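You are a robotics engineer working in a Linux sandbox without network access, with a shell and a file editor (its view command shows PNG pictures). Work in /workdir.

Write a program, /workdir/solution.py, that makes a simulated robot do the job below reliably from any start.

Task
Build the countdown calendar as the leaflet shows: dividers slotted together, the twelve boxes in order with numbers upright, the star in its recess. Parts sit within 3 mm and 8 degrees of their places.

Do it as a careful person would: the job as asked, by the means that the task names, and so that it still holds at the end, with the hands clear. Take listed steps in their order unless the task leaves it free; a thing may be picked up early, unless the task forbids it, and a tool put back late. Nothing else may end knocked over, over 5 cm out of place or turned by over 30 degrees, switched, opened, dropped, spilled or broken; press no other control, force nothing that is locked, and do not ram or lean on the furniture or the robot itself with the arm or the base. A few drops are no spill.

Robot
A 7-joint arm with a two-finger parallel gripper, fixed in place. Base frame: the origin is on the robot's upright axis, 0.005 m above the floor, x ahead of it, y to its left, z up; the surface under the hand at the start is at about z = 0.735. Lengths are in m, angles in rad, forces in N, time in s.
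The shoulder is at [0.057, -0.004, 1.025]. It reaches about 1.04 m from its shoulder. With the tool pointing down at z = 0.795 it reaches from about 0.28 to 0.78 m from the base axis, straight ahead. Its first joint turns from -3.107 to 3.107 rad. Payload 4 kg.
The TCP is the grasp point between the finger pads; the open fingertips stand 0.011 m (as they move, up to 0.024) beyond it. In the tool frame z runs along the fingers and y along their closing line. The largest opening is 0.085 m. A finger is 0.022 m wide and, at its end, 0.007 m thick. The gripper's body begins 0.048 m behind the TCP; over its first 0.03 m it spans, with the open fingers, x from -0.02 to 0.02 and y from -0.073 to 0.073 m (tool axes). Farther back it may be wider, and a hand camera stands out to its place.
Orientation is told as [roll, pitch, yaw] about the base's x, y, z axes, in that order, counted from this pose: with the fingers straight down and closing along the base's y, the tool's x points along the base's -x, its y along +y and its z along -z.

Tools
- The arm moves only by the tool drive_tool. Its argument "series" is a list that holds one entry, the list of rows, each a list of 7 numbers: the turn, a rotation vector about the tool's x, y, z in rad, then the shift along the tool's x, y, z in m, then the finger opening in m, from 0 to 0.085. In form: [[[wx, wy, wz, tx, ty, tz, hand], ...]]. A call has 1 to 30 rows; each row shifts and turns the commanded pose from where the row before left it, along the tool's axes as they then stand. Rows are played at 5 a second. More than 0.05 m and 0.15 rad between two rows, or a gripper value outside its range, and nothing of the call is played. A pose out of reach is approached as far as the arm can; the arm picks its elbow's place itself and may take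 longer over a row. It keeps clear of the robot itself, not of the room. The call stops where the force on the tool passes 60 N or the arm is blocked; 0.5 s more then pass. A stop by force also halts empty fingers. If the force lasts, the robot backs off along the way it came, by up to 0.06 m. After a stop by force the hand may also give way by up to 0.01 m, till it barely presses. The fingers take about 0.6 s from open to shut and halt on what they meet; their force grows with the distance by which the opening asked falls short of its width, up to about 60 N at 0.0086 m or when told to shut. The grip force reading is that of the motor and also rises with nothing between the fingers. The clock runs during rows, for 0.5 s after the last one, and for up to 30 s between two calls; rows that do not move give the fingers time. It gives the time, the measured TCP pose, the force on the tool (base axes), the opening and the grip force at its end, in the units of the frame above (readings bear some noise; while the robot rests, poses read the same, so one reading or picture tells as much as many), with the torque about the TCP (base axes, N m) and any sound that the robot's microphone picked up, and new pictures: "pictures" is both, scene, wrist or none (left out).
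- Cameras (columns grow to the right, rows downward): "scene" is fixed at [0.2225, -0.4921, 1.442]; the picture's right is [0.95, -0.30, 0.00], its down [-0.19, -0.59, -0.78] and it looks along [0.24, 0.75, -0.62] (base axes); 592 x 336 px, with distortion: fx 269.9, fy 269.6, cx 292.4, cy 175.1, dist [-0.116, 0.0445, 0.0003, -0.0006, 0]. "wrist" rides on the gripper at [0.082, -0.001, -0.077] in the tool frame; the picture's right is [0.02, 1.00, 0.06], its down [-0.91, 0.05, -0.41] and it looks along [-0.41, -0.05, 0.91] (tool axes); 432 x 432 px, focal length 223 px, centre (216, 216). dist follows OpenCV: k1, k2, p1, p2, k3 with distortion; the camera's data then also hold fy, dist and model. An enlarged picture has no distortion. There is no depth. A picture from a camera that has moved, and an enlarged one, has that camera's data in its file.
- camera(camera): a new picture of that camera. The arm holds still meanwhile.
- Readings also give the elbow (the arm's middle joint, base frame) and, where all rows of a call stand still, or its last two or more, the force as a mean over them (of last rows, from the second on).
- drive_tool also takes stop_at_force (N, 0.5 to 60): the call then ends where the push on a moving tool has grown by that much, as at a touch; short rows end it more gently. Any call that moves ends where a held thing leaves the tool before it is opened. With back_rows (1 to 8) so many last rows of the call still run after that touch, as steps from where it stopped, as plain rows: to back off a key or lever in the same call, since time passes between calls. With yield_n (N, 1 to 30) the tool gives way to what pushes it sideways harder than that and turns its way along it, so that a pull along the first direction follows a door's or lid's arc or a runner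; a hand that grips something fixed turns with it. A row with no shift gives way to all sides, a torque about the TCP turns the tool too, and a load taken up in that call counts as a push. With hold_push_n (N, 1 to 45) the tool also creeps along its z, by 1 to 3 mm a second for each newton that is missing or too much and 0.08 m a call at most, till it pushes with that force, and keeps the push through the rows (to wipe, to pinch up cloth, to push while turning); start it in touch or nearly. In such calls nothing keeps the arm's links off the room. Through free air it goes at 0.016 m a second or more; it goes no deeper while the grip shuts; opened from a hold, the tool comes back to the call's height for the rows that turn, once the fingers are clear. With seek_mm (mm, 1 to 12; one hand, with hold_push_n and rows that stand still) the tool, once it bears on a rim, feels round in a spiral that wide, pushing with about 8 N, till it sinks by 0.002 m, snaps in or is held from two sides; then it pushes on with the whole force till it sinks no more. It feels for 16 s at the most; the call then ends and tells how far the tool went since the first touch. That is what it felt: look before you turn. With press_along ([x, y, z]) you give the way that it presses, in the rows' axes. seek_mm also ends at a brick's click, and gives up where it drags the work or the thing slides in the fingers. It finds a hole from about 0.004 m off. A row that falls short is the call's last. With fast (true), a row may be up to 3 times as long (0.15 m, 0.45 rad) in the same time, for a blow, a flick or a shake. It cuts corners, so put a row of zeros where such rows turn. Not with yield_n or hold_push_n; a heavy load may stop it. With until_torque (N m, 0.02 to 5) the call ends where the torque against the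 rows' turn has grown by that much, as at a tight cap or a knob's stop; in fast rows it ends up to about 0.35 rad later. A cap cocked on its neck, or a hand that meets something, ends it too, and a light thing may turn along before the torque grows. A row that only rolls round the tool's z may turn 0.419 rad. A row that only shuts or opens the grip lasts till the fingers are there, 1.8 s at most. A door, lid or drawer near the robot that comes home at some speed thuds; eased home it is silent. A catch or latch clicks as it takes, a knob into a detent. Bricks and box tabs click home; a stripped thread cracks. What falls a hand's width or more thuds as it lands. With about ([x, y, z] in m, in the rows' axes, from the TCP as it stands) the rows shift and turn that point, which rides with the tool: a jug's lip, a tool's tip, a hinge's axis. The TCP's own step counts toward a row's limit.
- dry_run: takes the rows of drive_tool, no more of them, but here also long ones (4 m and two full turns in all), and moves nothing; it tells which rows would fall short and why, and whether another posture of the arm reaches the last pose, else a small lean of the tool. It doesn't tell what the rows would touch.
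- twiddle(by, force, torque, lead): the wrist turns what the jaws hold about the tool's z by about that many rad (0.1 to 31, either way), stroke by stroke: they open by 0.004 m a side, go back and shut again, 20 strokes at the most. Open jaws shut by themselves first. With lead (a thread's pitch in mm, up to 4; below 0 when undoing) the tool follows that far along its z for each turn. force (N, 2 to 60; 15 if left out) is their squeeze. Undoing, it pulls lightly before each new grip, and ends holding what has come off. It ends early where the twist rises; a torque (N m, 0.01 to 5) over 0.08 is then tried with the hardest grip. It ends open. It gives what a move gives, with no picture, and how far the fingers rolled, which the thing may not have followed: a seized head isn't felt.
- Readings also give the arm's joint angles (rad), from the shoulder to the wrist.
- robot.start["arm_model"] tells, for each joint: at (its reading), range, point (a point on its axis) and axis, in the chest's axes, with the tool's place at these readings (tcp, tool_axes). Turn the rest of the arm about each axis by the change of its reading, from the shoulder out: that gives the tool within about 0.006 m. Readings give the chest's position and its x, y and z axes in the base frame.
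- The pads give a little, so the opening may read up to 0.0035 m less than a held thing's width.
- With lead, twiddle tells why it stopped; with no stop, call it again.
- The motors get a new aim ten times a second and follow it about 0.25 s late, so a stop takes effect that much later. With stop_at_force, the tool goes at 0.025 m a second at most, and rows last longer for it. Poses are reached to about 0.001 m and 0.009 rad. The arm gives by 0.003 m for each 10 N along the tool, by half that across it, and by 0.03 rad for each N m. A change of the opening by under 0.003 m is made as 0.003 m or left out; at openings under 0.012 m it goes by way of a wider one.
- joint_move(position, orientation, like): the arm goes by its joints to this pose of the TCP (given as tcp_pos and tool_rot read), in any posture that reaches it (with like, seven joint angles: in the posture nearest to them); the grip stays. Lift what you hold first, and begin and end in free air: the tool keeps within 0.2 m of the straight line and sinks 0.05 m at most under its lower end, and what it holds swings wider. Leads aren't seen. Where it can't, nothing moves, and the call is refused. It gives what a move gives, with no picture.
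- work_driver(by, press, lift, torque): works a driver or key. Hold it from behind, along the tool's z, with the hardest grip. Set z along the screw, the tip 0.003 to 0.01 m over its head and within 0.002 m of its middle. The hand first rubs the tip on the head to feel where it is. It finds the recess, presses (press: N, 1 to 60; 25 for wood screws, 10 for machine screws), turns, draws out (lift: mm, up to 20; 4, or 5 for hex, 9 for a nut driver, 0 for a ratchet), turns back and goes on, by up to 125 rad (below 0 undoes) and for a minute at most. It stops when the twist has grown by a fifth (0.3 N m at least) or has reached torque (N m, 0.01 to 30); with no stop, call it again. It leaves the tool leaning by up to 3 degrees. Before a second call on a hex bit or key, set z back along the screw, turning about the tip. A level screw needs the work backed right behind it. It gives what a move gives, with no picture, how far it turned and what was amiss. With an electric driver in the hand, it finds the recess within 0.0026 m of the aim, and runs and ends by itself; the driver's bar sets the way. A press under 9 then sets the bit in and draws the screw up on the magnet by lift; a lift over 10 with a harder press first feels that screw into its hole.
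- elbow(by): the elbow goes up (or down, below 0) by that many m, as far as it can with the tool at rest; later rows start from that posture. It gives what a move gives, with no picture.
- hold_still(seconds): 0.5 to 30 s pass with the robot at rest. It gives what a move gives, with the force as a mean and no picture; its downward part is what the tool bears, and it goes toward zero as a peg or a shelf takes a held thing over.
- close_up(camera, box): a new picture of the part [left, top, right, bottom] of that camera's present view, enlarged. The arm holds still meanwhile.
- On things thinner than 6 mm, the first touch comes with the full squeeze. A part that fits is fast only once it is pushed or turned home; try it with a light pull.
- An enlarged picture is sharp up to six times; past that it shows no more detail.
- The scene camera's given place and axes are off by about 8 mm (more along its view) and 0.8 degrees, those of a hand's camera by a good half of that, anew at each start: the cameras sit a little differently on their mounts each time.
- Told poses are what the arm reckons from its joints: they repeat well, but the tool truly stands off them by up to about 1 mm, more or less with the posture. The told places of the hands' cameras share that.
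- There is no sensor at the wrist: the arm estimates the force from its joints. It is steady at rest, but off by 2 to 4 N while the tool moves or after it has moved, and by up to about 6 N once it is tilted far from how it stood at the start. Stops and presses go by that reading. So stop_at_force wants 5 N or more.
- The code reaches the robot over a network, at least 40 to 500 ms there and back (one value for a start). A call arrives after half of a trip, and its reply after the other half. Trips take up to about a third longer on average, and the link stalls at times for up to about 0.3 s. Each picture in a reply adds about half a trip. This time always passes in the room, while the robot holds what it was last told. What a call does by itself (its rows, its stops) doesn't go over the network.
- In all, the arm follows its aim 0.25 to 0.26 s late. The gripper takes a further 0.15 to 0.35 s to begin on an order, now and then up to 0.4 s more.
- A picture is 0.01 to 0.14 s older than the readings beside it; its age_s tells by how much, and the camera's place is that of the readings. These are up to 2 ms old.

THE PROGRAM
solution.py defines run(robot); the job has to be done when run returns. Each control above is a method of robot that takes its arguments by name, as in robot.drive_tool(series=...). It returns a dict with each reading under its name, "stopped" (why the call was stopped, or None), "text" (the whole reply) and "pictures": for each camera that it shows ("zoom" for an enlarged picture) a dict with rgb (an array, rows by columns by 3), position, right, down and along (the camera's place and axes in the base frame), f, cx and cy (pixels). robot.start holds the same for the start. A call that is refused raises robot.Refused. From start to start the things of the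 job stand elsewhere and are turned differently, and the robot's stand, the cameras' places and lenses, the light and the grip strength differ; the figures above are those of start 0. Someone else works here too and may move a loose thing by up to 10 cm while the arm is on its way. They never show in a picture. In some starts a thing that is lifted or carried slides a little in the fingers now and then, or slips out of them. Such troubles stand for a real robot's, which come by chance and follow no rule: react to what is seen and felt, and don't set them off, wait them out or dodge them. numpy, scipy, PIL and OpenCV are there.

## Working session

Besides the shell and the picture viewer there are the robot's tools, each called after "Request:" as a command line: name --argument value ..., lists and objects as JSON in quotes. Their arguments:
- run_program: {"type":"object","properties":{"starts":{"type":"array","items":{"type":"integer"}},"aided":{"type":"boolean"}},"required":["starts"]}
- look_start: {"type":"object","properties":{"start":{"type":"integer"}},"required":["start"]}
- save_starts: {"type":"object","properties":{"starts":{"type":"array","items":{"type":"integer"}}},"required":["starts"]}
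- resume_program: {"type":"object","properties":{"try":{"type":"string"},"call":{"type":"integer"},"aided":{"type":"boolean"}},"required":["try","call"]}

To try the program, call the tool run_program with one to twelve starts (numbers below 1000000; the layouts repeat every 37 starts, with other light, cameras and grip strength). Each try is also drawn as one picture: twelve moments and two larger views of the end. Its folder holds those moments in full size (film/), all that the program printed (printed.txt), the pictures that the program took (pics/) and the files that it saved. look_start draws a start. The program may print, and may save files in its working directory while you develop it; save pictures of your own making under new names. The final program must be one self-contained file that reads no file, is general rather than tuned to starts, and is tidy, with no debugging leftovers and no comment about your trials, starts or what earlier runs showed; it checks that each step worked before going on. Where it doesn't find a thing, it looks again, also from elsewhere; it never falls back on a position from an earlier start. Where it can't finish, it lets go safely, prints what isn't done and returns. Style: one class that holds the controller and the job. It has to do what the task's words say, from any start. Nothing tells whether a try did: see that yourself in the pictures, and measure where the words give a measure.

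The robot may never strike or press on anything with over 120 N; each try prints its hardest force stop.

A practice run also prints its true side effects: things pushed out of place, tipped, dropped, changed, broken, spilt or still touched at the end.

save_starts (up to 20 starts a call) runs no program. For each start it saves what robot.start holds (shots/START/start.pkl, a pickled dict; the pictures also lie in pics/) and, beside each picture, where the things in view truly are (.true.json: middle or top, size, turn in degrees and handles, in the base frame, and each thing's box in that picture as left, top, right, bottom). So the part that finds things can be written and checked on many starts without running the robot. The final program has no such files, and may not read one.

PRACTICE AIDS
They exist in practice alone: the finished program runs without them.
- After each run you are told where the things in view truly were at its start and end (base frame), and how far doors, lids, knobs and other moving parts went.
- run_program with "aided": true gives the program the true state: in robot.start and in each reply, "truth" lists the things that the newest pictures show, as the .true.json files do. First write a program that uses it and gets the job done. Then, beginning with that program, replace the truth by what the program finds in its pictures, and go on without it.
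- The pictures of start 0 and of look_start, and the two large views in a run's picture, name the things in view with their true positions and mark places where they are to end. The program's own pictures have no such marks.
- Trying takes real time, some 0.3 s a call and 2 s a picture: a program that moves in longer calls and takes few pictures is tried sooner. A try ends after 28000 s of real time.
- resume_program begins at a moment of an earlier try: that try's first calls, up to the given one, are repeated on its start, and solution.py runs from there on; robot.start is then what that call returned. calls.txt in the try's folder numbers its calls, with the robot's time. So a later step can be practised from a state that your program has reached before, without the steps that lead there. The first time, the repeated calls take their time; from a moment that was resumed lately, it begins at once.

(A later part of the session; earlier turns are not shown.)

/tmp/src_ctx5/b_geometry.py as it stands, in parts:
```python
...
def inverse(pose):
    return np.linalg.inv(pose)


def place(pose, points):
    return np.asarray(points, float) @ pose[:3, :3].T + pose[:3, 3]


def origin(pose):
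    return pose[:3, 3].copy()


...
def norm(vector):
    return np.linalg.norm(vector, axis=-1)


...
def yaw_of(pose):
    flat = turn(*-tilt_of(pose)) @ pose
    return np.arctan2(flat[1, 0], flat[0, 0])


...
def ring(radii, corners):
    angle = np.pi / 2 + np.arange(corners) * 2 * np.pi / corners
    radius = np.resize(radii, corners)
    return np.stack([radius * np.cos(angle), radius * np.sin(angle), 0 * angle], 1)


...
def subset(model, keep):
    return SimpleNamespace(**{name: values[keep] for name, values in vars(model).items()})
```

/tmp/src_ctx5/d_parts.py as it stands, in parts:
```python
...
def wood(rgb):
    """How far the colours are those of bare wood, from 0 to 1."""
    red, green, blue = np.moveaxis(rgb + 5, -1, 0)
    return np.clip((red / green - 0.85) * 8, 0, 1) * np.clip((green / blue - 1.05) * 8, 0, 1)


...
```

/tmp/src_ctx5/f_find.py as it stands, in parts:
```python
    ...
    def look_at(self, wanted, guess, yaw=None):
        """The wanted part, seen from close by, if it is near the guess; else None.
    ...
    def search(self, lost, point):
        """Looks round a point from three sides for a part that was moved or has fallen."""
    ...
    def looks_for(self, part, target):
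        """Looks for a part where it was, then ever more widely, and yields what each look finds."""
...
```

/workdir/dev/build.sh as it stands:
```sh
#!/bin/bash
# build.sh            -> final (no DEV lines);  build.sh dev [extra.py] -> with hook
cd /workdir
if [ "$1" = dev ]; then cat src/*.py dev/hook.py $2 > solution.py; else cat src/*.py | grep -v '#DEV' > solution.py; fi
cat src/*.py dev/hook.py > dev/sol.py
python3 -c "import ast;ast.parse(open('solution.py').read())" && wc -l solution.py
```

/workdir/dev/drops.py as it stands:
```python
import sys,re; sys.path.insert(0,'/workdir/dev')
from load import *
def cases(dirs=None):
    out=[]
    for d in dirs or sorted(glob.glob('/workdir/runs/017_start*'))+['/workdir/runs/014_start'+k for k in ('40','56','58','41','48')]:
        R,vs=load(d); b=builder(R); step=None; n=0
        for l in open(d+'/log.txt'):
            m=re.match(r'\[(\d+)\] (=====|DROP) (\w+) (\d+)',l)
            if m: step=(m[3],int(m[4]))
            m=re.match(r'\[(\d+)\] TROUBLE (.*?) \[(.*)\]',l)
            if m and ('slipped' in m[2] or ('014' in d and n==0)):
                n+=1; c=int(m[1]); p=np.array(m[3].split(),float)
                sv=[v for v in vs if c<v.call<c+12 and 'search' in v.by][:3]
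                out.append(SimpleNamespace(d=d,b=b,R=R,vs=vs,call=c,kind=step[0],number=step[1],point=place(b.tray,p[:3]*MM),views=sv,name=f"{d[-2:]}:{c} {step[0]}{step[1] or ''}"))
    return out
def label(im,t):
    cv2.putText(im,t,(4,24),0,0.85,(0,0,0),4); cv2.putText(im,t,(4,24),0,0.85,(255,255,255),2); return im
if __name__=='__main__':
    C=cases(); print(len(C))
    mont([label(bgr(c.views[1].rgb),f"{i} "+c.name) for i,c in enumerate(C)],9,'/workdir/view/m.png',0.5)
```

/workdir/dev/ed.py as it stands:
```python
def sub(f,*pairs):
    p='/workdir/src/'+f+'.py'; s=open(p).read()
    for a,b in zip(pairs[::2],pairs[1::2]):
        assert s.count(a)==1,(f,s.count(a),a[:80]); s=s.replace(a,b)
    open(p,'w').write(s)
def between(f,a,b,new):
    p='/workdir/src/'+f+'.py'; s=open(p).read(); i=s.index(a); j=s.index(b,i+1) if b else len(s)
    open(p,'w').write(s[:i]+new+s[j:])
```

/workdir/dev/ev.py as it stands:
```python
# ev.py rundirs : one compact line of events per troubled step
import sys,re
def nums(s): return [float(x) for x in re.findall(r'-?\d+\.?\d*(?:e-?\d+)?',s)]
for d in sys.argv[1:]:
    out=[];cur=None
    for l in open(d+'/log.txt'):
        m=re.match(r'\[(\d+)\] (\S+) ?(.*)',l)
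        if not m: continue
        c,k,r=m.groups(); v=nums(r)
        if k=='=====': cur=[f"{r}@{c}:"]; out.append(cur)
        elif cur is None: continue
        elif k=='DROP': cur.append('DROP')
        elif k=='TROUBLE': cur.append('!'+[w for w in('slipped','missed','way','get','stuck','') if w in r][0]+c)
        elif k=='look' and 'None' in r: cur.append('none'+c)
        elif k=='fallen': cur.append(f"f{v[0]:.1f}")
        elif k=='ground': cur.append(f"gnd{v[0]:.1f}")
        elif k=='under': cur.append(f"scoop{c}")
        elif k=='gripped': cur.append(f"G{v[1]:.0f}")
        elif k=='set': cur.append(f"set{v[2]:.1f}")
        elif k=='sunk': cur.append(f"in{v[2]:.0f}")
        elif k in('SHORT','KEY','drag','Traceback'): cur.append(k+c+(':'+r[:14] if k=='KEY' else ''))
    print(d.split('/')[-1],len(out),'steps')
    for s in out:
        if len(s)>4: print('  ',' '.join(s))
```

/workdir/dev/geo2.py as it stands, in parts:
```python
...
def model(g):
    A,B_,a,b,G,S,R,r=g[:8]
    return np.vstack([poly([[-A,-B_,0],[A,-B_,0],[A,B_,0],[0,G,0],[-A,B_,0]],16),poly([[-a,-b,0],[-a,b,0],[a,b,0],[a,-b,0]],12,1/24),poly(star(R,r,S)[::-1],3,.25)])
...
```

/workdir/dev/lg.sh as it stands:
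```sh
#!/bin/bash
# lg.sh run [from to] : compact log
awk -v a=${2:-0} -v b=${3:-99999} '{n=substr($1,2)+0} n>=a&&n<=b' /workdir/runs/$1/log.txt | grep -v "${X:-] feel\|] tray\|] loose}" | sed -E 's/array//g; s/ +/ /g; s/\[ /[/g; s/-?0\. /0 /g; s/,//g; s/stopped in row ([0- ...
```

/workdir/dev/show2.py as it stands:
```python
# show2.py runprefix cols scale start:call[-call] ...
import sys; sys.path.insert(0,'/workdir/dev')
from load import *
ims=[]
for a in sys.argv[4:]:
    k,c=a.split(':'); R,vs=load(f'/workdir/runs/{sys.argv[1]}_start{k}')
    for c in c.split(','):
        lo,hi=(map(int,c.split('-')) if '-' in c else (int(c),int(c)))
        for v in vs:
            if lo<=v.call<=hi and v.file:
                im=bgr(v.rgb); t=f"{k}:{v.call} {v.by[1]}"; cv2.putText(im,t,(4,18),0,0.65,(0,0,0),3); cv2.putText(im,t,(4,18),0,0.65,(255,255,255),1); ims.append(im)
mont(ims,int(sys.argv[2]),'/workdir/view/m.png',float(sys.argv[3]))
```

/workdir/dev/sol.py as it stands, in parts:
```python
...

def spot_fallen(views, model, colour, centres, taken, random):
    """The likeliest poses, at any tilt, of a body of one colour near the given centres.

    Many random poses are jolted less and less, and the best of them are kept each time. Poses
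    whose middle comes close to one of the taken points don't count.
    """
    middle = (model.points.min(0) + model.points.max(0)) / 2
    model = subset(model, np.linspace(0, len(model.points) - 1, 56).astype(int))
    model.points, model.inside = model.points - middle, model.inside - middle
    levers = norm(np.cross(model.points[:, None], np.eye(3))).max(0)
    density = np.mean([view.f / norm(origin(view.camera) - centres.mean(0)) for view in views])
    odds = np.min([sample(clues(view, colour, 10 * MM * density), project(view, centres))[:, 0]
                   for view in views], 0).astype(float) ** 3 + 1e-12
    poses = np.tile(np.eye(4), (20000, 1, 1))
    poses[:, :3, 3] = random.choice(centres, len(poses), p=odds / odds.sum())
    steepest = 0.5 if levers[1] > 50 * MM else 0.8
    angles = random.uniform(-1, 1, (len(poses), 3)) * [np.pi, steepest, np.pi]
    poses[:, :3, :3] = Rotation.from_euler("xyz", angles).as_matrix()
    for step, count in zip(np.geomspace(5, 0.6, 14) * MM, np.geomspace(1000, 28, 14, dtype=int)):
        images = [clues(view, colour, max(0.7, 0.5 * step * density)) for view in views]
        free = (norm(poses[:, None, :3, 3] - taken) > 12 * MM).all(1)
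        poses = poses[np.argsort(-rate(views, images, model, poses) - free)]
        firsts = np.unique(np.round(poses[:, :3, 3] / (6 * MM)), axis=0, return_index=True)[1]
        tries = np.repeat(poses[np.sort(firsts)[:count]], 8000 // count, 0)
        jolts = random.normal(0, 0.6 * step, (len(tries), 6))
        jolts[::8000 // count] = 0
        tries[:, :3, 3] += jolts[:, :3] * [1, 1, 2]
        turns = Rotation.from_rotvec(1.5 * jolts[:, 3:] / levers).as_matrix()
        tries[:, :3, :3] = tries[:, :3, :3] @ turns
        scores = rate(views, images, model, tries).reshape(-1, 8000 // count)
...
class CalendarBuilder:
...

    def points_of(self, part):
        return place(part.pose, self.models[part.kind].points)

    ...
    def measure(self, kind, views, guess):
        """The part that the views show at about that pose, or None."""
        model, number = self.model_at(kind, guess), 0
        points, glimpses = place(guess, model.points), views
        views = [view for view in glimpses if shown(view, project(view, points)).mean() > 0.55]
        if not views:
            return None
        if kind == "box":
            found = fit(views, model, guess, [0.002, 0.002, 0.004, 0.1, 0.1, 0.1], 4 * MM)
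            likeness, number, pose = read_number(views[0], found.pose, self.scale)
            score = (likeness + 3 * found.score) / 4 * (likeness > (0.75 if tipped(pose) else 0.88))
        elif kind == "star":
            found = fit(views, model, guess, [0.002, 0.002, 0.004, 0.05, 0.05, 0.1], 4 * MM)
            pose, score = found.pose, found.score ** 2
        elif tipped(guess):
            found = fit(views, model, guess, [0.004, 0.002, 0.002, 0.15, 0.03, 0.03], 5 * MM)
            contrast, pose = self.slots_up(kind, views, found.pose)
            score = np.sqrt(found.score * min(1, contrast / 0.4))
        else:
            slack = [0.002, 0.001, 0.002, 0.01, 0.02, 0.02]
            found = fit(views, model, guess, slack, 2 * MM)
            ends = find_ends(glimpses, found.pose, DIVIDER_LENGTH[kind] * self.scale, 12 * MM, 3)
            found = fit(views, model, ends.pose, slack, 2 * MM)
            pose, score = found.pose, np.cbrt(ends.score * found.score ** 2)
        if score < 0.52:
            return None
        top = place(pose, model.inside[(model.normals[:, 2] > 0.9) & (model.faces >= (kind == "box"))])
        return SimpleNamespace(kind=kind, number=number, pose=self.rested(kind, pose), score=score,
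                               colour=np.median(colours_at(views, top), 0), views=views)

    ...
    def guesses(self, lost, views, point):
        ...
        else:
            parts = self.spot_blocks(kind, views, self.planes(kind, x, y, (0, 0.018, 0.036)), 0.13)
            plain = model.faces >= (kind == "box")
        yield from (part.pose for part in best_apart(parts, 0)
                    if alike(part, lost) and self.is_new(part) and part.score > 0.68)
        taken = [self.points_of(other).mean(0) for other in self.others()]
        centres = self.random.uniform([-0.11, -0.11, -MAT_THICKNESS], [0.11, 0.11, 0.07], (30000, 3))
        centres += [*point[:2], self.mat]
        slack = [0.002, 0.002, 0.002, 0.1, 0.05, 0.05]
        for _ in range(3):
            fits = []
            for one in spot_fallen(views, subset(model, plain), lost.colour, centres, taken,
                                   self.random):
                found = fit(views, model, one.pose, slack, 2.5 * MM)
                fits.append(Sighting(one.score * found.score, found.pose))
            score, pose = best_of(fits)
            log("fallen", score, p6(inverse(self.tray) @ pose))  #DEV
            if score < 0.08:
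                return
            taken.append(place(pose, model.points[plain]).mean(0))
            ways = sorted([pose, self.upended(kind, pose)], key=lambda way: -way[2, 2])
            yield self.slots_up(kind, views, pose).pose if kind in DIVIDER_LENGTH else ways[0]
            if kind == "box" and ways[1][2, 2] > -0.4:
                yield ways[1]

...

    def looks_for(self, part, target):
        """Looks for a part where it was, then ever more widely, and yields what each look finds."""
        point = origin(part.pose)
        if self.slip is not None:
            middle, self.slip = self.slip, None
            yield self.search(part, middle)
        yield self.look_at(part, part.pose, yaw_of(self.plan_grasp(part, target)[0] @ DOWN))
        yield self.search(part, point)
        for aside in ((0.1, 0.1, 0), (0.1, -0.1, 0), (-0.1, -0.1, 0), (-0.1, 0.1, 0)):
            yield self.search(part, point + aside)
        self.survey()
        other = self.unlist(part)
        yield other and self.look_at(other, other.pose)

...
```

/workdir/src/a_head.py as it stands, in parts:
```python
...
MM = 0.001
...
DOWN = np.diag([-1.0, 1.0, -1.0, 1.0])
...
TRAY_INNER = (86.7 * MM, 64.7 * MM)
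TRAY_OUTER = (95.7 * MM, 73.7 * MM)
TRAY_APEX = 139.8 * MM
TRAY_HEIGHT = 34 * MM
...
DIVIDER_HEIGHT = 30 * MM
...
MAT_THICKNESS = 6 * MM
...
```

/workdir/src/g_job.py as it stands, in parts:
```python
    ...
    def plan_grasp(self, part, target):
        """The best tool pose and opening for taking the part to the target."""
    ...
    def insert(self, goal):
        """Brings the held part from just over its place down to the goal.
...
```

```bash
cd /workdir && python3 dev/ev.py runs/026* runs/025_start{44,86,93} | cut -c1-330; grep -h "fallen\|] look" runs/026_start*/log.txt runs/025_start{44,86,93}/log.txt | sed -E 's/array//g; s/ +/ /g; s/\[ /[/g; s/,//g' | grep fallen | cut -c1-90 | head -40
```

```text
026_start40 0 steps
026_start86 0 steps
025_start44 1 steps
   long 0@39: G24 DROP !slipped49 f0.1 none61 f0.1 none65 f0.1 none69 none73 f0.2 none83 f0.2 none87 f0.2 none91 f0.1 none101 f0.1 none105 f0.1 none109 f0.1 none119 f0.1 none123 f0.1 none127 f0.2 none137 f0.2 none141 f0.2 none145 f0.1 none155 f0.1 !way186 !way194 none200 f0.2 none210 f0.1 none214 f0.1 none218 f0.1 none228 f0.1 n
025_start86 3 steps
   long 0@60: G15 DROP !slipped70 f0.7 gnd-0.5 G5 set-0.0 scoop102 G15 set4.4 G15 in-0
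   short 0@124: G16 DROP !slipped134 f0.7 gnd-0.6 G0 !missed155 gnd-0.8 G4 !slipped171 f0.5 gnd-1.0 G3 !slipped193 f0.6 gnd-1.3 G4 !slipped215 f0.6 gnd-0.8 G0 !missed236 gnd-0.6 G0 !missed251 Traceback253
025_start93 5 steps
   long 0@39: G80 DROP !slipped49 f0.6 gnd-3.0 G23 set1.8 scoop81 G81 set3.7 G80 in26 in0
   long 0@104: none108 G80 set-0.1 G80 in0
   short 0@141: G80 DROP !slipped151 G80 in0
   short 0@200: G80 DROP !slipped210 f0.5 gnd-0.1 G0 !missed231 gnd-1.2 G1 !missed246 !way254 gnd1.5 G1 !missed269 gnd0.8 G1 !missed284 !way292 Traceback294
[30] fallen 0.229 [-19.06 58.78 -29.87 -46.89 0.21 0.17]
[34] fallen 0.2305 [14.74 37.3 -50.34 0.07 165.41 -70.88]
[38] fallen 0.2523 [-7.29 55.98 -58.85 0.26 -179.24 10.78]
[48] fallen 0.2617 [74.84 -9. -6.57 -2.28 -11.06 92.12]
[52] fallen 0.1685 [-10.13 37.08 -44.96 0.05 165.95 -68.87]
[56] fallen 0.3205 [85.53 -10.86 -48.22 -123.25 123.12 -7.99]
[66] fallen 0.2115 [231.22 41.92 -21.17 -7.39 10.62 4.88]
[70] fallen 0.1851 [207.86 40.14 -32.94 -164.25 -0. 0.1 ]
[74] fallen 0.2116 [233.94 81.6 -40.8 0.32 179.43 -6.25]
[84] fallen 0.2021 [201.46 -221.47 -24.58 14.61 -13.54 172.3 ]
[88] fallen 0.1938 [182.9 -216.69 -16. 9.38 -0.32 -0.25]
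[92] fallen 0.182 [184.69 -211.02 -47.48 -66.8 0.01 -0.11]
[102] fallen 0.2102 [5.12 38.86 -51.97 137.14 -0.37 0.32]
[38] fallen 0.6613 [0.33 89.39 1.82 1.41 124.29 128.89]
[57] fallen 0.1178 [0.57 48.54 -5.95 -36.66 -38.25 -150.04]
[61] fallen 0.1158 [28.52 47.83 -4.29 -34.2 32.11 28.9 ]
[65] fallen 0.1248 [33.58 57.55 -25.83 -29.27 30.81 25.34]
[79] fallen 0.1537 [-251.02 67.61 -21.08 -31.89 -17.87 -165.06]
[83] fallen 0.1755 [-237.85 123.82 -24.53 -1.44 -0. 0.08]
[87] fallen 0.183 [-257.25 53.14 -24.45 0.06 179.33 -13.99]
[97] fallen 0.09514 [-158.64 267.1 11.53 -62.9 28.59 -124.3 ]
[101] fallen 0.118 [-142.95 233.28 -10.75 -139.13 13.71 28.39]
[105] fallen 0.09581 [-193.88 251.55 8.58 -132.03 -52.47 66.41]
[115] fallen 0.1211 [-7.79 54.84 -11.95 -28.21 17.8 9.2 ]
[119] fallen 0.1376 [-5.9 32.88 -18.14 138.73 23.33 -37.47]
[123] fallen 0.1182 [-68.85 185.64 36.34 5.02 26.71 12.03]
[133] fallen 0.1807 [-224.5 48.85 -1.26 35.97 2.78 -0.57]
[137] fallen 0.212 [-226.32 51.11 -34.88 40.54 -0.39 0.15]
[141] fallen 0.1849 [-217.73 69.02 -47.42 -141.2 -0.71 -2.87]
[151] fallen 0.1224 [-264.16 51.57 -10.74 29.12 -41.28 165.53]
[155] fallen 0.06553 [-380.18 14.87 -44.96 -62.39 61.94 -73.81]
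[206] fallen 0.1583 [-1.77 39.58 -53.34 139.29 -0.32 0.63]
[210] fallen 0.1437 [-0.61 -51.94 -32.61 90.93 2.43 -1.11]
[214] fallen 0.1278 [-0.14 56.41 -27.05 -135.75 10.27 30.76]
[224] fallen 0.1361 [-3.74 57.69 -26.91 -0.18 -77.76 -162.31]
[228] fallen 0.1295 [-4.45 50.53 -1.57 -44.3 -40.19 -148.73]
[232] fallen 0.12 [15.95 57.7 -26.74 -51.52 -0.2 -0.1 ]
[242] fallen 0.1243 [-4.62 -23.86 -35.65 -6.47 116.84 134.11]
[246] fallen 0.09762 [2.62 -49.31 -57.11 33.42 109.81 -116.79]
[250] fallen 0.09312 [16.68 -50.15 -51.65 30.1 118.78 -105.62]
```

```bash
cd /workdir && python3 - <<'EOF'
import sys; sys.path.insert(0,'dev')
from ed import *
sub('d_parts',
'def spot_fallen(views, model, colour, centres, taken, random):','def spot_fallen(views, model, colour, centres, possible, random):',
'''    Many random poses are jolted less and less, and the best of them are kept each time. Poses
    whose middle comes close to one of the taken points don't count.
''','''    Many random poses are jolted less and less, and the best of them are kept each time.
    possible tells from the body's points at each pose whether it can lie there.
''',
'''        free = (norm(poses[:, None, :3, 3] - taken) > 12 * MM).all(1)
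''','''        free = possible(model.points @ poses[:, :3, :3].transpose(0, 2, 1) + poses[:, None, :3, 3])
''')
sub('f_find',
'''    def points_of(self, part):
''','''    def buried(self, points):
        """Whether a body with these points would stick in the table or in the tray's wood."""
        x, y, z = np.moveaxis(place(inverse(self.tray), points), -1, 0) / self.scale
        roof = 0.57 * abs(x) + 0.82 * (y - TRAY_APEX)
        outside = np.max([abs(x) - TRAY_OUTER[0], -y - TRAY_OUTER[1], roof], 0)
        cells = np.min([TRAY_INNER[0] - abs(x), TRAY_INNER[1] - abs(y), z + DIVIDER_HEIGHT], 0)
        clear = np.minimum(np.max([outside, cells, z], 0), z + TRAY_HEIGHT + MAT_THICKNESS)
        return np.minimum(clear, 0).mean(-1) < -2 * MM

    def points_of(self, part):
''',
'''        if score < 0.52:
''','''        if score < 0.52 or self.buried(place(pose, model.points)):
''',
'''        slack = [0.002, 0.002, 0.002, 0.1, 0.05, 0.05]
        for _ in range(3):
            fits = []
            for one in spot_fallen(views, subset(model, plain), lost.colour, centres, taken,
''','''        slack = [0.002, 0.002, 0.002, 0.1, 0.05, 0.05]

        def possible(bodies):
            return (norm(bodies.mean(1)[:, None] - taken) > 12 * MM).all(1) & ~self.buried(bodies)

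        for _ in range(3):
            fits = []
            for one in spot_fallen(views, subset(model, plain), lost.colour, centres, possible,
''')
between('f_find','    def looks_for(self',None,
'''    def looks_for(self, part, target):
        """What each look finds, from where the part fell or was last seen to the whole table."""
        point, self.slip = self.slip, None
        if point is not None:
            yield self.search(part, point)
        yield self.look_at(part, part.pose, yaw_of(self.plan_grasp(part, target)[0] @ DOWN))
        if point is None:
            point = origin(part.pose)
            yield self.search(part, point)
        table = place(self.tray, [*product(0.15 * np.arange(-2, 3), (-0.15, 0.07), [0])])
        for spot in [*point + ring(0.1, 4), *sorted(table, key=lambda spot: norm(spot - point))]:
            yield self.search(part, spot)
''')
EOF
dev/build.sh dev && time python3 dev/t_guess.py
```

```text
1673 solution.py
0 38:47 long 2.1s slots 1.30 0.34; 1 38:63 long 7.8s slots 1.32 0.04; 2 38:79 short 1.8s slots 0.33 0.05; 3 38:95 short 2.2s slots 0.35 0.06; 4 38:111 short 7.2s slots 2.84 0.03; 9 39:105 short 2.4s slots 0.37 0.27; 31 44:47 long 7.0s slots 1.60 0.02; 32 44:73 short 2.4s slots 0.25 0.06; 33 44:89 short 1.9s slots 0.28 0.06; 34 44:105 short 5.6s slots 1.61 0.02; 36 45:49 long 5.9s slots 2.03 0.01; 40 40:62 long 7.4s slots 1.94 0.02; 42 56:70 long 6.4s slots 1.83 0.01; 43 58:76 long 2.5s slots 0.83 0.56; 44 41:76 long 6.2s slots 2.31 0.02; 45 48:85 short 2.3s slots 0.08 0.09
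real	1m30.991s
user	2m48.848s
sys	0m6.281s
```

View /workdir/view/m.png

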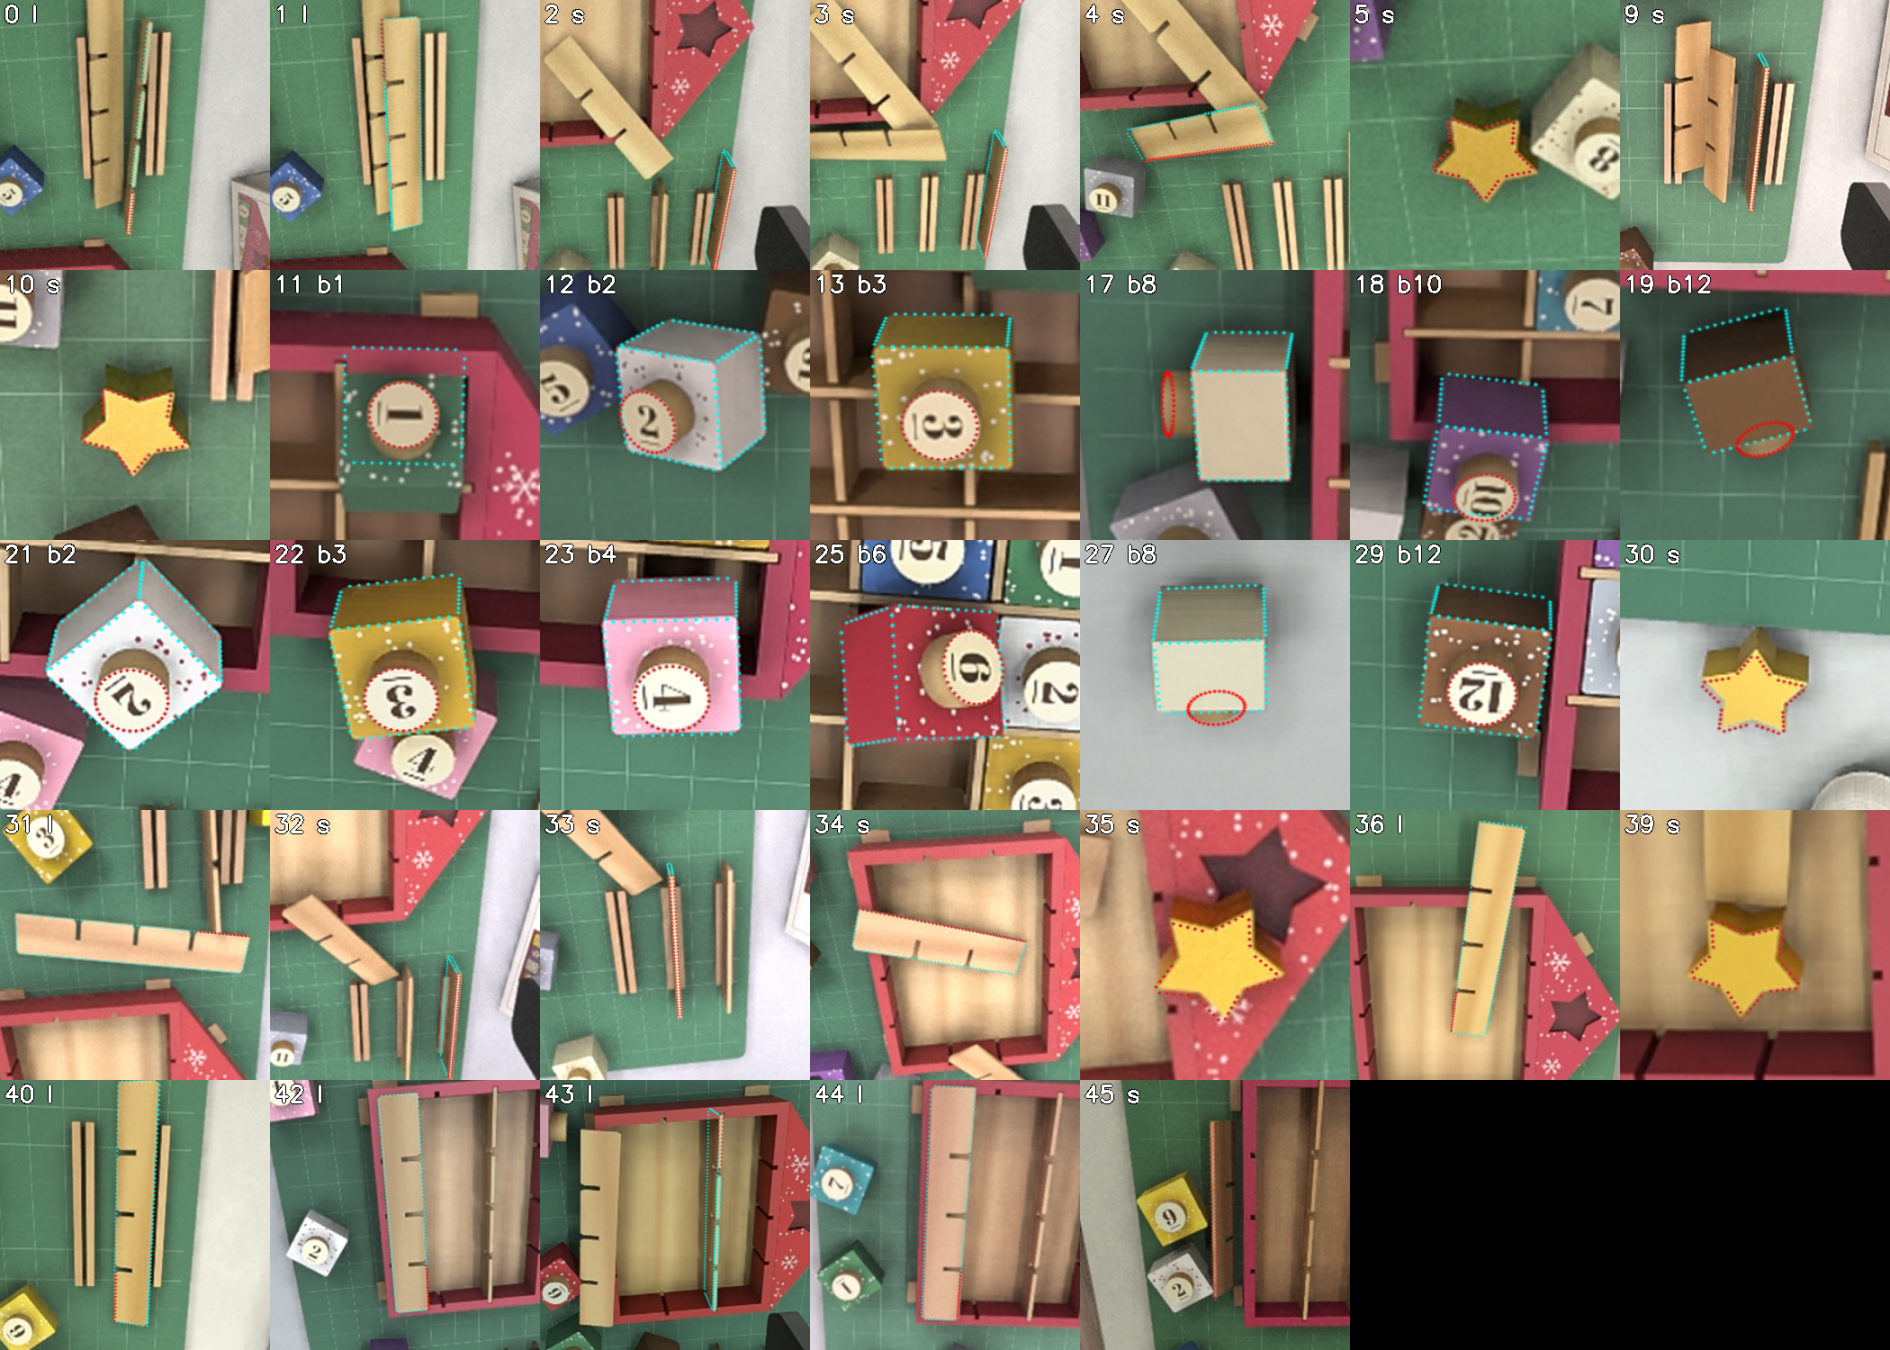

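```bash
cd /workdir && (cat dev/x_drop.py; echo '_P={"long":0.3,"short":0.8,"box":0,"star":0}; _STATE["until"]=5') > /tmp/xd.py; dev/build.sh dev /tmp/xd.py
```

```text
1696 solution.py
```

Request:
run_program --starts '[86,93,44,106,95]'

```text
start 86: the program ran to its end; ended at 1345 s after 647 calls; force stops 0; side effects: count short was dropped, not set down; picture: runs/028_start86/film.png
truly, at the start (base frame, m): long divider middle [0.426, 0.616, 0.767], turned 132.0 degrees; long divider middle [0.446, 0.634, 0.767], turned 129.0 degrees; short divider middle [0.667, 0.255, 0.767], turned 129.0 degrees; short divider middle [0.7, 0.282, 0.767], turned 129.0 degrees; short divider middle [0.715, 0.31, 0.767], turned 133.0 degrees; green countdown box middle [0.632, 0.14, 0.773], turned 107.0 degrees; white countdown box middle [0.329, 0.608, 0.773], turned 71.0 degrees; gold countdown box middle [0.824, 0.196, 0.773], turned -92.0 degrees; pink countdown box middle [0.574, 0.172, 0.773], turned 132.0 degrees; blue countdown box middle [0.382, 0.352, 0.773], turned -154.0 degrees; red countdown box middle [0.598, 0.277, 0.773], turned -67.0 degrees; teal countdown box middle [0.24, 0.69, 0.767], turned 64.0 degrees; cream countdown box middle [0.272, 0.458, 0.773], turned -3.0 degrees; yellow countdown box middle [0.473, 0.257, 0.773], turned 78.0 degrees; purple countdown box middle [0.41, 0.523, 0.773], turned -89.0 degrees; silver countdown box middle [0.618, 0.212, 0.773], turned 107.0 degrees
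truly, at the end (base frame, m): long divider middle [0.522, 0.414, 0.771], turned 129.0 degrees; long divider middle [0.49, 0.387, 0.771], turned 129.0 degrees; short divider middle [0.48, 0.433, 0.771], turned -141.0 degrees; short divider middle [0.712, 0.293, 0.76], turned 126.0 degrees; short divider middle [0.706, 0.301, 0.763], turned 121.0 degrees; green countdown box middle [0.632, 0.14, 0.773], turned 107.0 degrees; white countdown box middle [0.329, 0.608, 0.773], turned 71.0 degrees; gold countdown box middle [0.824, 0.197, 0.773], turned -92.0 degrees; pink countdown box middle [0.574, 0.172, 0.773], turned 132.0 degrees; blue countdown box middle [0.382, 0.353, 0.773], turned -154.0 degrees; red countdown box middle [0.598, 0.278, 0.773], turned -67.0 degrees; teal countdown box middle [0.24, 0.69, 0.767], turned 64.0 degrees; cream countdown box middle [0.272, 0.458, 0.773], turned -3.0 degrees; yellow countdown box middle [0.473, 0.258, 0.773], turned 78.0 degrees; purple countdown box middle [0.41, 0.523, 0.773], turned -89.0 degrees; silver countdown box middle [0.618, 0.212, 0.773], turned 107.0 degrees
Stopped: a part won't go into its place. Not done: short div

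start 93: the program ran to its end; ended at 580 s after 339 calls; force stops 0; side effects: count short was dropped, not set down; picture: runs/028_start93/film.png
truly, at the start (base frame, m): long divider middle [0.393, 0.604, 0.767], turned 131.0 degrees; long divider middle [0.454, 0.632, 0.767], turned 128.0 degrees; short divider middle [0.667, 0.268, 0.767], turned 130.0 degrees; short divider middle [0.686, 0.291, 0.767], turned 131.0 degrees; short divider middle [0.718, 0.318, 0.767], turned 131.0 degrees; green countdown box middle [0.568, 0.149, 0.772], turned 125.0 degrees; white countdown box middle [0.415, 0.307, 0.772], turned 5.0 degrees; gold countdown box middle [0.309, 0.594, 0.772], turned 98.0 degrees; pink countdown box middle [0.336, 0.39, 0.772], turned -136.0 degrees; blue countdown box middle [0.392, 0.497, 0.772], turned 17.0 degrees; red countdown box middle [0.603, 0.213, 0.772], turned 114.0 degrees; teal countdown box middle [0.174, 0.516, 0.77], turned -37.0 degrees; cream countdown box middle [0.816, 0.276, 0.767], turned 58.0 degrees; yellow countdown box middle [0.285, 0.532, 0.772], turned -123.0 degrees; purple countdown box middle [0.533, 0.243, 0.772], turned -55.0 degrees; silver countdown box middle [0.324, 0.457, 0.772], turned 103.0 degrees
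truly, at the end (base frame, m): long divider middle [0.509, 0.414, 0.77], turned 131.0 degrees; long divider middle [0.478, 0.388, 0.77], turned 131.0 degrees; short divider middle [0.676, 0.271, 0.758], turned 131.0 degrees; short divider middle [0.466, 0.432, 0.77], turned -139.0 degrees; short divider middle [0.52, 0.369, 0.77], turned -139.0 degrees; green countdown box middle [0.568, 0.149, 0.772], turned 125.0 degrees; white countdown box middle [0.415, 0.307, 0.772], turned 5.0 degrees; gold countdown box middle [0.309, 0.594, 0.772], turned 98.0 degrees; pink countdown box middle [0.337, 0.39, 0.772], turned -136.0 degrees; blue countdown box middle [0.392, 0.497, 0.772], turned 17.0 degrees; red countdown box middle [0.604, 0.214, 0.772], turned 114.0 degrees; teal countdown box middle [0.174, 0.516, 0.769], turned -38.0 degrees; cream countdown box middle [0.816, 0.276, 0.767], turned 58.0 degrees; yellow countdown box middle [0.285, 0.532, 0.772], turned -123.0 degrees; purple countdown box middle [0.534, 0.243, 0.772], turned -54.0 degrees; silver countdown box middle [0.324, 0.457, 0.772], turned 104.0 degrees
Stopped: a part won't go into its place. Not done: short div

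start 44: the program ran to its end; ended at 624 s after 336 calls; force stops 0; side effects: none; picture: runs/028_start44/film.png
truly, at the start (base frame, m): long divider middle [0.463, 0.489, 0.758], turned 120.0 degrees; long divider middle [0.493, 0.505, 0.758], turned 125.0 degrees; short divider middle [0.672, 0.082, 0.758], turned 120.0 degrees; short divider middle [0.711, 0.104, 0.758], turned 120.0 degrees; short divider middle [0.749, 0.127, 0.758], turned 121.0 degrees; green countdown box middle [0.543, -0.009, 0.764], turned -28.0 degrees; white countdown box middle [0.525, 0.101, 0.764], turned -92.0 degrees; gold countdown box middle [0.415, 0.434, 0.764], turned 65.0 degrees; pink countdown box middle [0.374, 0.272, 0.764], turned 127.0 degrees; blue countdown box middle [0.302, 0.501, 0.764], turned -146.0 degrees; red countdown box middle [0.567, -0.082, 0.764], turned 119.0 degrees; teal countdown box middle [0.264, 0.415, 0.764], turned 150.0 degrees; cream countdown box middle [0.689, -0.054, 0.764], turned -136.0 degrees; yellow countdown box middle [0.54, 0.53, 0.764], turned -60.0 degrees; purple countdown box middle [0.465, 0.097, 0.764], turned 30.0 degrees; silver countdown box middle [0.607, 0.042, 0.764], turned 15.0 degrees
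truly, at the end (base frame, m): long divider middle [0.549, 0.269, 0.762], turned 120.0 degrees; long divider middle [0.511, 0.247, 0.762], turned 120.0 degrees; short divider middle [0.53, 0.257, 0.762], turned 30.0 degrees; short divider middle [0.508, 0.295, 0.762], turned -150.0 degrees; short divider middle [0.552, 0.22, 0.762], turned 30.0 degrees; green countdown box middle [0.544, -0.008, 0.764], turned -28.0 degrees; white countdown box middle [0.526, 0.101, 0.764], turned -91.0 degrees; gold countdown box middle [0.416, 0.434, 0.764], turned 65.0 degrees; pink countdown box middle [0.374, 0.272, 0.764], turned 127.0 degrees; blue countdown box middle [0.302, 0.501, 0.764], turned -146.0 degrees; red countdown box middle [0.567, -0.081, 0.764], turned 119.0 degrees; teal countdown box middle [0.264, 0.415, 0.764], turned 150.0 degrees; cream countdown box middle [0.69, -0.054, 0.764], turned -136.0 degrees; yellow countdown box middle [0.54, 0.53, 0.764], turned -60.0 degrees; purple countdown box middle [0.465, 0.097, 0.764], turned 30.0 degrees; silver countdown box middle [0.607, 0.042, 0.764], turned 15.0 degrees

start 106: the program ran to its end; ended at 704 s after 371 calls; force stops 0; side effects: none; picture: runs/028_start106/film.png
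truly, at the start (base frame, m): long divider middle [0.202, 0.696, 0.752], turned 149.0 degrees; long divider middle [0.25, 0.746, 0.752], turned 143.0 degrees; short divider middle [0.564, 0.447, 0.752], turned 149.0 degrees; short divider middle [0.581, 0.473, 0.752], turned 149.0 degrees; short divider middle [0.613, 0.5, 0.752], turned 151.0 degrees; green countdown box middle [0.277, 0.436, 0.757], turned 108.0 degrees; white countdown box middle [0.099, 0.514, 0.757], turned -143.0 degrees; gold countdown box middle [0.23, 0.606, 0.757], turned -129.0 degrees; pink countdown box middle [0.018, 0.586, 0.757], turned -154.0 degrees; blue countdown box middle [0.474, 0.292, 0.757], turned 7.0 degrees; red countdown box middle [0.197, 0.465, 0.757], turned -1.0 degrees; teal countdown box middle [0.528, 0.369, 0.757], turned 172.0 degrees; cream countdown box middle [0.144, 0.533, 0.757], turned -106.0 degrees; yellow countdown box middle [0.473, 0.371, 0.757], turned 180.0 degrees; purple countdown box middle [0.37, 0.367, 0.757], turned 106.0 degrees; silver countdown box middle [0.188, 0.66, 0.757], turned 73.0 degrees
truly, at the end (base frame, m): long divider middle [0.374, 0.548, 0.756], turned 148.0 degrees; long divider middle [0.352, 0.512, 0.756], turned 148.0 degrees; short divider middle [0.327, 0.552, 0.756], turned -122.0 degrees; short divider middle [0.399, 0.588, 0.771], turned 148.0 degrees; short divider middle [0.399, 0.508, 0.756], turned -121.0 degrees; white countdown box middle [0.099, 0.514, 0.757], turned -143.0 degrees; gold countdown box middle [0.231, 0.606, 0.757], turned -129.0 degrees; pink countdown box middle [0.019, 0.587, 0.757], turned -154.0 degrees; blue countdown box middle [0.474, 0.292, 0.757], turned 7.0 degrees; teal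 countdown box middle [0.528, 0.37, 0.757], turned 172.0 degrees; cream countdown box middle [0.144, 0.533, 0.757], turned -106.0 degrees; yellow countdown box middle [0.473, 0.371, 0.757], turned 180.0 degrees; purple countdown box middle [0.37, 0.367, 0.757], turned 106.0 degrees; silver countdown box middle [0.188, 0.66, 0.757], turned 73.0 degrees; brown countdown box middle [0.647, 0.318, 0.757], turned 173.0 degrees; gold star middle [0.7, 0.397, 0.746], turned -159.0 degrees
Stopped: a part won't go into its place. Not done: short div

start 95: the program ran to its end; ended at 583 s after 328 calls; force stops 0; side effects: none; picture: runs/028_start95/film.png
truly, at the start (base frame, m): long divider middle [0.271, 0.703, 0.764], turned 145.0 degrees; long divider middle [0.302, 0.748, 0.764], turned 145.0 degrees; short divider middle [0.634, 0.423, 0.764], turned 145.0 degrees; short divider middle [0.673, 0.466, 0.764], turned 147.0 degrees; short divider middle [0.679, 0.486, 0.764], turned 145.0 degrees; green countdown box middle [0.474, 0.356, 0.77], turned 175.0 degrees; white countdown box middle [0.225, 0.612, 0.77], turned 88.0 degrees; gold countdown box middle [0.652, 0.331, 0.77], turned -117.0 degrees; pink countdown box middle [0.29, 0.561, 0.77], turned 144.0 degrees; blue countdown box middle [0.651, 0.209, 0.77], turned -6.0 degrees; red countdown box middle [0.405, 0.395, 0.77], turned 177.0 degrees; teal countdown box middle [0.087, 0.683, 0.77], turned -134.0 degrees; cream countdown box middle [0.27, 0.501, 0.77], turned 176.0 degrees; yellow countdown box middle [0.182, 0.557, 0.77], turned 121.0 degrees; purple countdown box middle [0.057, 0.592, 0.77], turned 123.0 degrees; silver countdown box middle [0.546, 0.305,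 0.77], turned -94.0 degrees
truly, at the end (base frame, m): long divider middle [0.442, 0.539, 0.768], turned 146.0 degrees; long divider middle [0.417, 0.502, 0.768], turned -34.0 degrees; short divider middle [0.393, 0.545, 0.768], turned -125.0 degrees; short divider middle [0.675, 0.474, 0.756], turned 145.0 degrees; short divider middle [0.679, 0.485, 0.758], turned 145.0 degrees; green countdown box middle [0.474, 0.356, 0.77], turned 175.0 degrees; white countdown box middle [0.225, 0.612, 0.77], turned 88.0 degrees; gold countdown box middle [0.652, 0.33, 0.77], turned -117.0 degrees; pink countdown box middle [0.29, 0.561, 0.77], turned 144.0 degrees; blue countdown box middle [0.65, 0.209, 0.77], turned -6.0 degrees; red countdown box middle [0.405, 0.395, 0.77], turned 176.0 degrees; teal countdown box middle [0.087, 0.683, 0.77], turned -134.0 degrees; cream countdown box middle [0.27, 0.501, 0.77], turned 176.0 degrees; yellow countdown box middle [0.182, 0.557, 0.77], turned 121.0 degrees; purple countdown box middle [0.057, 0.592, 0.77], turned 122.0 degrees; silver countdown box middle [0.545, 0.305, 0.77], turned -94.0 degrees
Stopped: a part won't go into its place. Not done: short div
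```

```bash
cd /workdir && python3 dev/ev.py runs/028* | cut -c1-700
```

```text
028_start106 5 steps
   long 0@39: G64 set-0.3 G64 in0
   long 0@65: G63 set-0.1 G64 in27 in0
   short 0@115: G63 DROP !slipped125 f0.7 G63 set-0.2 G63 in0
   short 0@163: gnd-2.4 G26 DROP !slipped174 f0.8 gnd-1.5 G29 set1.3 scoop203 G62 !slipped206 f0.6 gnd-0.7 G26 set0.9 scoop235 G54 !missed237 gnd-2.8 G27 set2.5 scoop259 G53 !missed261 gnd-2.9 G27 set0.7 scoop282 G56 !missed284 gnd-1.9 G29 set0.4 scoop305 G55 !missed307 gnd-2.4 G27 set1.8 scoop328 G55 !missed330 gnd-2.6 G27 set3.0 scoop352 G55 !missed354 gnd-2.5 G29 set3.5 Traceback370
028_start44 7 steps
   long 0@61: G24 DROP !slipped71 f0.2 none83 f0.2 none87 f0.2 none91 none95 f0.5 gnd-2.6 G17 set3.4 scoop120 G24 set2.3 G24 in-0
   short 0@141: G24 DROP !slipped151 f0.6 G24 set0.2 G23 in0
   short 0@192: G24 DROP !slipped202 f0.6 gnd-1.5 G17 set1.1 scoop231 G24 set2.5 G24 !slipped240 G24 in0
   short 0@273: gnd-2.4 G20 DROP KEY283:heard thud !slipped284 f0.5 gnd-2.2 G17 set0.1 scoop311 G24 set1.9 G24 in1
028_start86 4 steps
   long 0@66: G15 DROP !slipped76 f0.7 gnd-0.3 G19 set0.0 scoop104 G16 set4.0 G15 in0
   short 0@124: G15 DROP !slipped134 f0.6 gnd-2.5 G19 set1.2 scoop162 G15 set5.3 G14 in18 none190 f0.1 none200 f0.1 SHORT205 SHORT206 !way208 none214 f0.2 none224 f0.2 none228 f0.2 none232 f0.1 none242 f0.1 none246 f0.1 none250 f0.1 none260 f0.1 none264 f0.1 none268 f0.2 none278 f0.2 SHORT283 SHORT284 SHORT285 !get285 none291 f0.2 none301 f0.2 SHORT306 SHORT307 SHORT308 !get308 none314 f0.1 none324 f0.2 none328 f0.1 none332 f0.1 none342 f0.1 none346 f0.2 none350 G15 in-0
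   short 0@376: G15 DROP !slipped386 f0.3 none402 f0.3 gnd0.1 G2 !missed417 gnd0.2 G1 !missed428 G15 !missed437 G17 !missed446 none452 f0.4 none462 f0.3 none466 f0.2 none470 f0.3 none480 f0.2 gnd-1.9 G0 !missed488 gnd-3.1 G0 !missed498 gnd-2.4 G0 !missed508 gnd-2.5 G0 !missed518 gnd-1.8 G0 !missed528 gnd-2.8 G2 !missed538 gnd-1.4 G0 !missed549 gnd-2.3 G0 !missed559 none565 f0.3 none575 f0.3 none579 f0.3 none583 f0.5 none593 f0.3 none597 f0.2 none601 f0.5 none611 f0.3 none615 f0.2 none619 f0.3 gnd-2.1 G0 !missed633 gnd-0.7 G0 !missed644 Traceback646
028_start93 5 steps
   long 0@39: G80 DROP !slipped49 f0.4 gnd-2.7 G34 set3.0 scoop76 G80 set1.5 G80 in1
   long 0@98: G80 set-0.3 G81 in0
   short 0@125: G80 DROP !slipped135 f0.4 G80 in0
   short 0@189: !way195 !way203 !way211 !way219 !way227 !way235 none241 f0.6 gnd-2.7 G33 DROP !slipped258 f0.5 !way272 !way280 !way288 !way296 !way304 !way312 !way320 !way328 !way336 Traceback338
028_start95 4 steps
   long 0@60: G75 KEY70:out of reach,  set-0.8 G62 !missed74 none80 f0.1 none90 f0.2 G74 set0.7 G74 in0
   short 0@117: G74 DROP !slipped127 G74 in-0
   short 0@155: G74 DROP !slipped165 f0.3 none181 f0.2 gnd-2.8 G0 !missed195 gnd-2.8 G0 !missed205 gnd-3.4 G0 !missed215 gnd-2.5 G0 !missed225 gnd-2.5 G0 !missed235 gnd-2.8 G0 !missed245 gnd-2.6 G0 !missed255 gnd-2.6 G0 !missed265 gnd-3.0 G0 !missed275 gnd-3.1 G0 !missed285 gnd-3.1 G0 !missed295 gnd-2.9 G0 !missed305 gnd-2.9 G0 !missed315 gnd-2.2 G0 !missed325 Traceback327
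```

```bash
cd /workdir && python3 dev/show2.py 028 6 0.72 106:180,184,186,196,198,212 86:186,190,392,404,406,482 93:187,191,193,266,268,333 95:171,183,185,189,191,322 >/dev/null; dev/lg.sh 028_start106 186 240; echo; dev/lg.sh 028_start95 60 80
```

```text
[186] look short (0 0.9 ([-0.7 -0.3 0.4 -0.9 0  0 ]) ([53.2 40.2 2.8 -13.3 121.  -120.2]))
[186] grasp 0.4291 -1.513 [-0.54 -0.17 23.13 -40.14 -0.62 175.37] 0.03668 0
[189] ground -1.474 -1.516 [0.3 1.1 0.5]
[191] gripped -0.3823 29 [-0.6 1.5 3.5] [-0.88 0.62 22.55 -40.04 -1.13 175.39]
[195] set down [0 0.16 1.26 -0.1 0.11 -0.14] [0.4 0.2 0.8] [1.511 1.365 1.169 0.665 -0.681 1.456 -1.503]
[197] grasp 0.3949 1.345 [-0.55 0 22.98 0 -25.78 0 ] 0.03666 0.01487
[201] look short (0 0.88 ([-1.  0.8 -0.8 0.4 0.8 -0.1]) ([-1.  53.5 2.2 90.4 0.7 0.5]))
[203] under [-0.25 -0.35 0.43 0.06 0.21 -0.02] [-0.3 -0.9 -0.2]
[205] gripped 0.03372 62.4 [1.1 -0.7 1.4] [0.2 0.73 14.48 0.23 0.21 0.02]
[206] STOP stopped in row 3: the held thing left the tool; the commanded pose is now the measured one [-0.1 -0.3 -0.3] 0
[206] TROUBLE it slipped out of the fingers [-1.64 63.25 35.89 30.88 0.44 0.73]
[214] fallen 0.6291 [0.16 78.38 2.45 90.76 0.28 0.07]
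[218] look short (0 0.93 ([-0.1 -0.1 0.2 -0.7 0  0 ]) ([0  78.2 2.4 90  0.3 0.1]))
[218] grasp 0.3811 1.358 [-0.55 -0.01 22.99 0.03 -25.78 -0.01] 0.03666 0
[221] ground -0.7169 -0.6884 [0.7 1.0 1.9]
[223] gripped -0.3646 25.8 [-0.6 0.4 4.2] [-0.6 0.18 23.07 0.04 -25.83 -0.32]
[227] set down [0.46 0.24 0.94 0.15 0.04 -0.04] [0.5 1.0 1.0] [1.34 1.229 0.363 0.66 0.105 1.36 1.361]
[229] grasp 0.3949 1.345 [-0.55 0 22.98 0 -25.78 0 ] 0.03666 0.01487
[233] look short (0 0.89 ([0.9 0.5 -0.7 0.2 0.1 -0.1]) ([0.9 53.5 2.  90.2 0.2 0 ]))
[235] under [-0.63 -0.29 0.34 0.06 0.18 0.15] [-0.7 -0.4 -0.5]
[237] gripped -2.866 53.9 [-0.1 -0.6 0.1] [0.15 0.01 14.55 -0.06 0.18 -0.15]
[237] TROUBLE the fingers missed it [1.01 51.14 28.49 49.79 0.29 0.07]
[239] grasp 0.3794 1.348 [-0.54 -0.1 23.07 0.24 -25.78 -0.06] 0.03667 0

[60] look long (0 0.89 ([-2.1 0.1 -0.1 0  -0.2 -0.3]) ([-2.1 22.  -0.1 0  -0.2 -0.3]))
[60] ===== long 0
[60] grasp 5.38 -1.585 [56.49 -1.87 10.18 -44.37 12.04 -171.95] 0.01099 0
[64] look long (0 0.91 ([0.6 0.2 -0.8 3.  -0.1 0 ]) ([-234.8 112.3 -4.  0  0  0 ]))
[64] grasp 4.292 -1.585 [56.47 -1.21 9.91 -44.46 7.79 -172.93] 0.01099 0
[67] gripped 0.2138 74.7 [-1.9 -3.8 2.0] [57.26 -1.92 9.6 -44.41 7.56 -172.73]
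[70] STOP row 16 [-0.7 0.5 -1.4] 0.0029
[70] KEY out of reach approached as far as the arm can row 16 (row 16: joint 4 at its end (1 is at the shoulder); short by 0.007 m and 0.0 rad)
[70] set down [-3.78 9.55 -0.83 -0.11 0.16 0.05] [-0.7 0.5 -1.4] [1.246 1.407 0.157 0.164 0.337 1.698 1.34]
[74] gripped -2.986 61.5 [-1.4 1.4 -0.5] [1.08 0.02 6.76 -0.18 -0.36 179.99]
[74] TROUBLE the fingers missed it [-1.08 73.34 36.62 -0.23 0.11 -0.01]
[76] grasp 0.4937 -1.567 [0 0 6.9 0 0 0 ] 0.01099 0
[80] look long None
```

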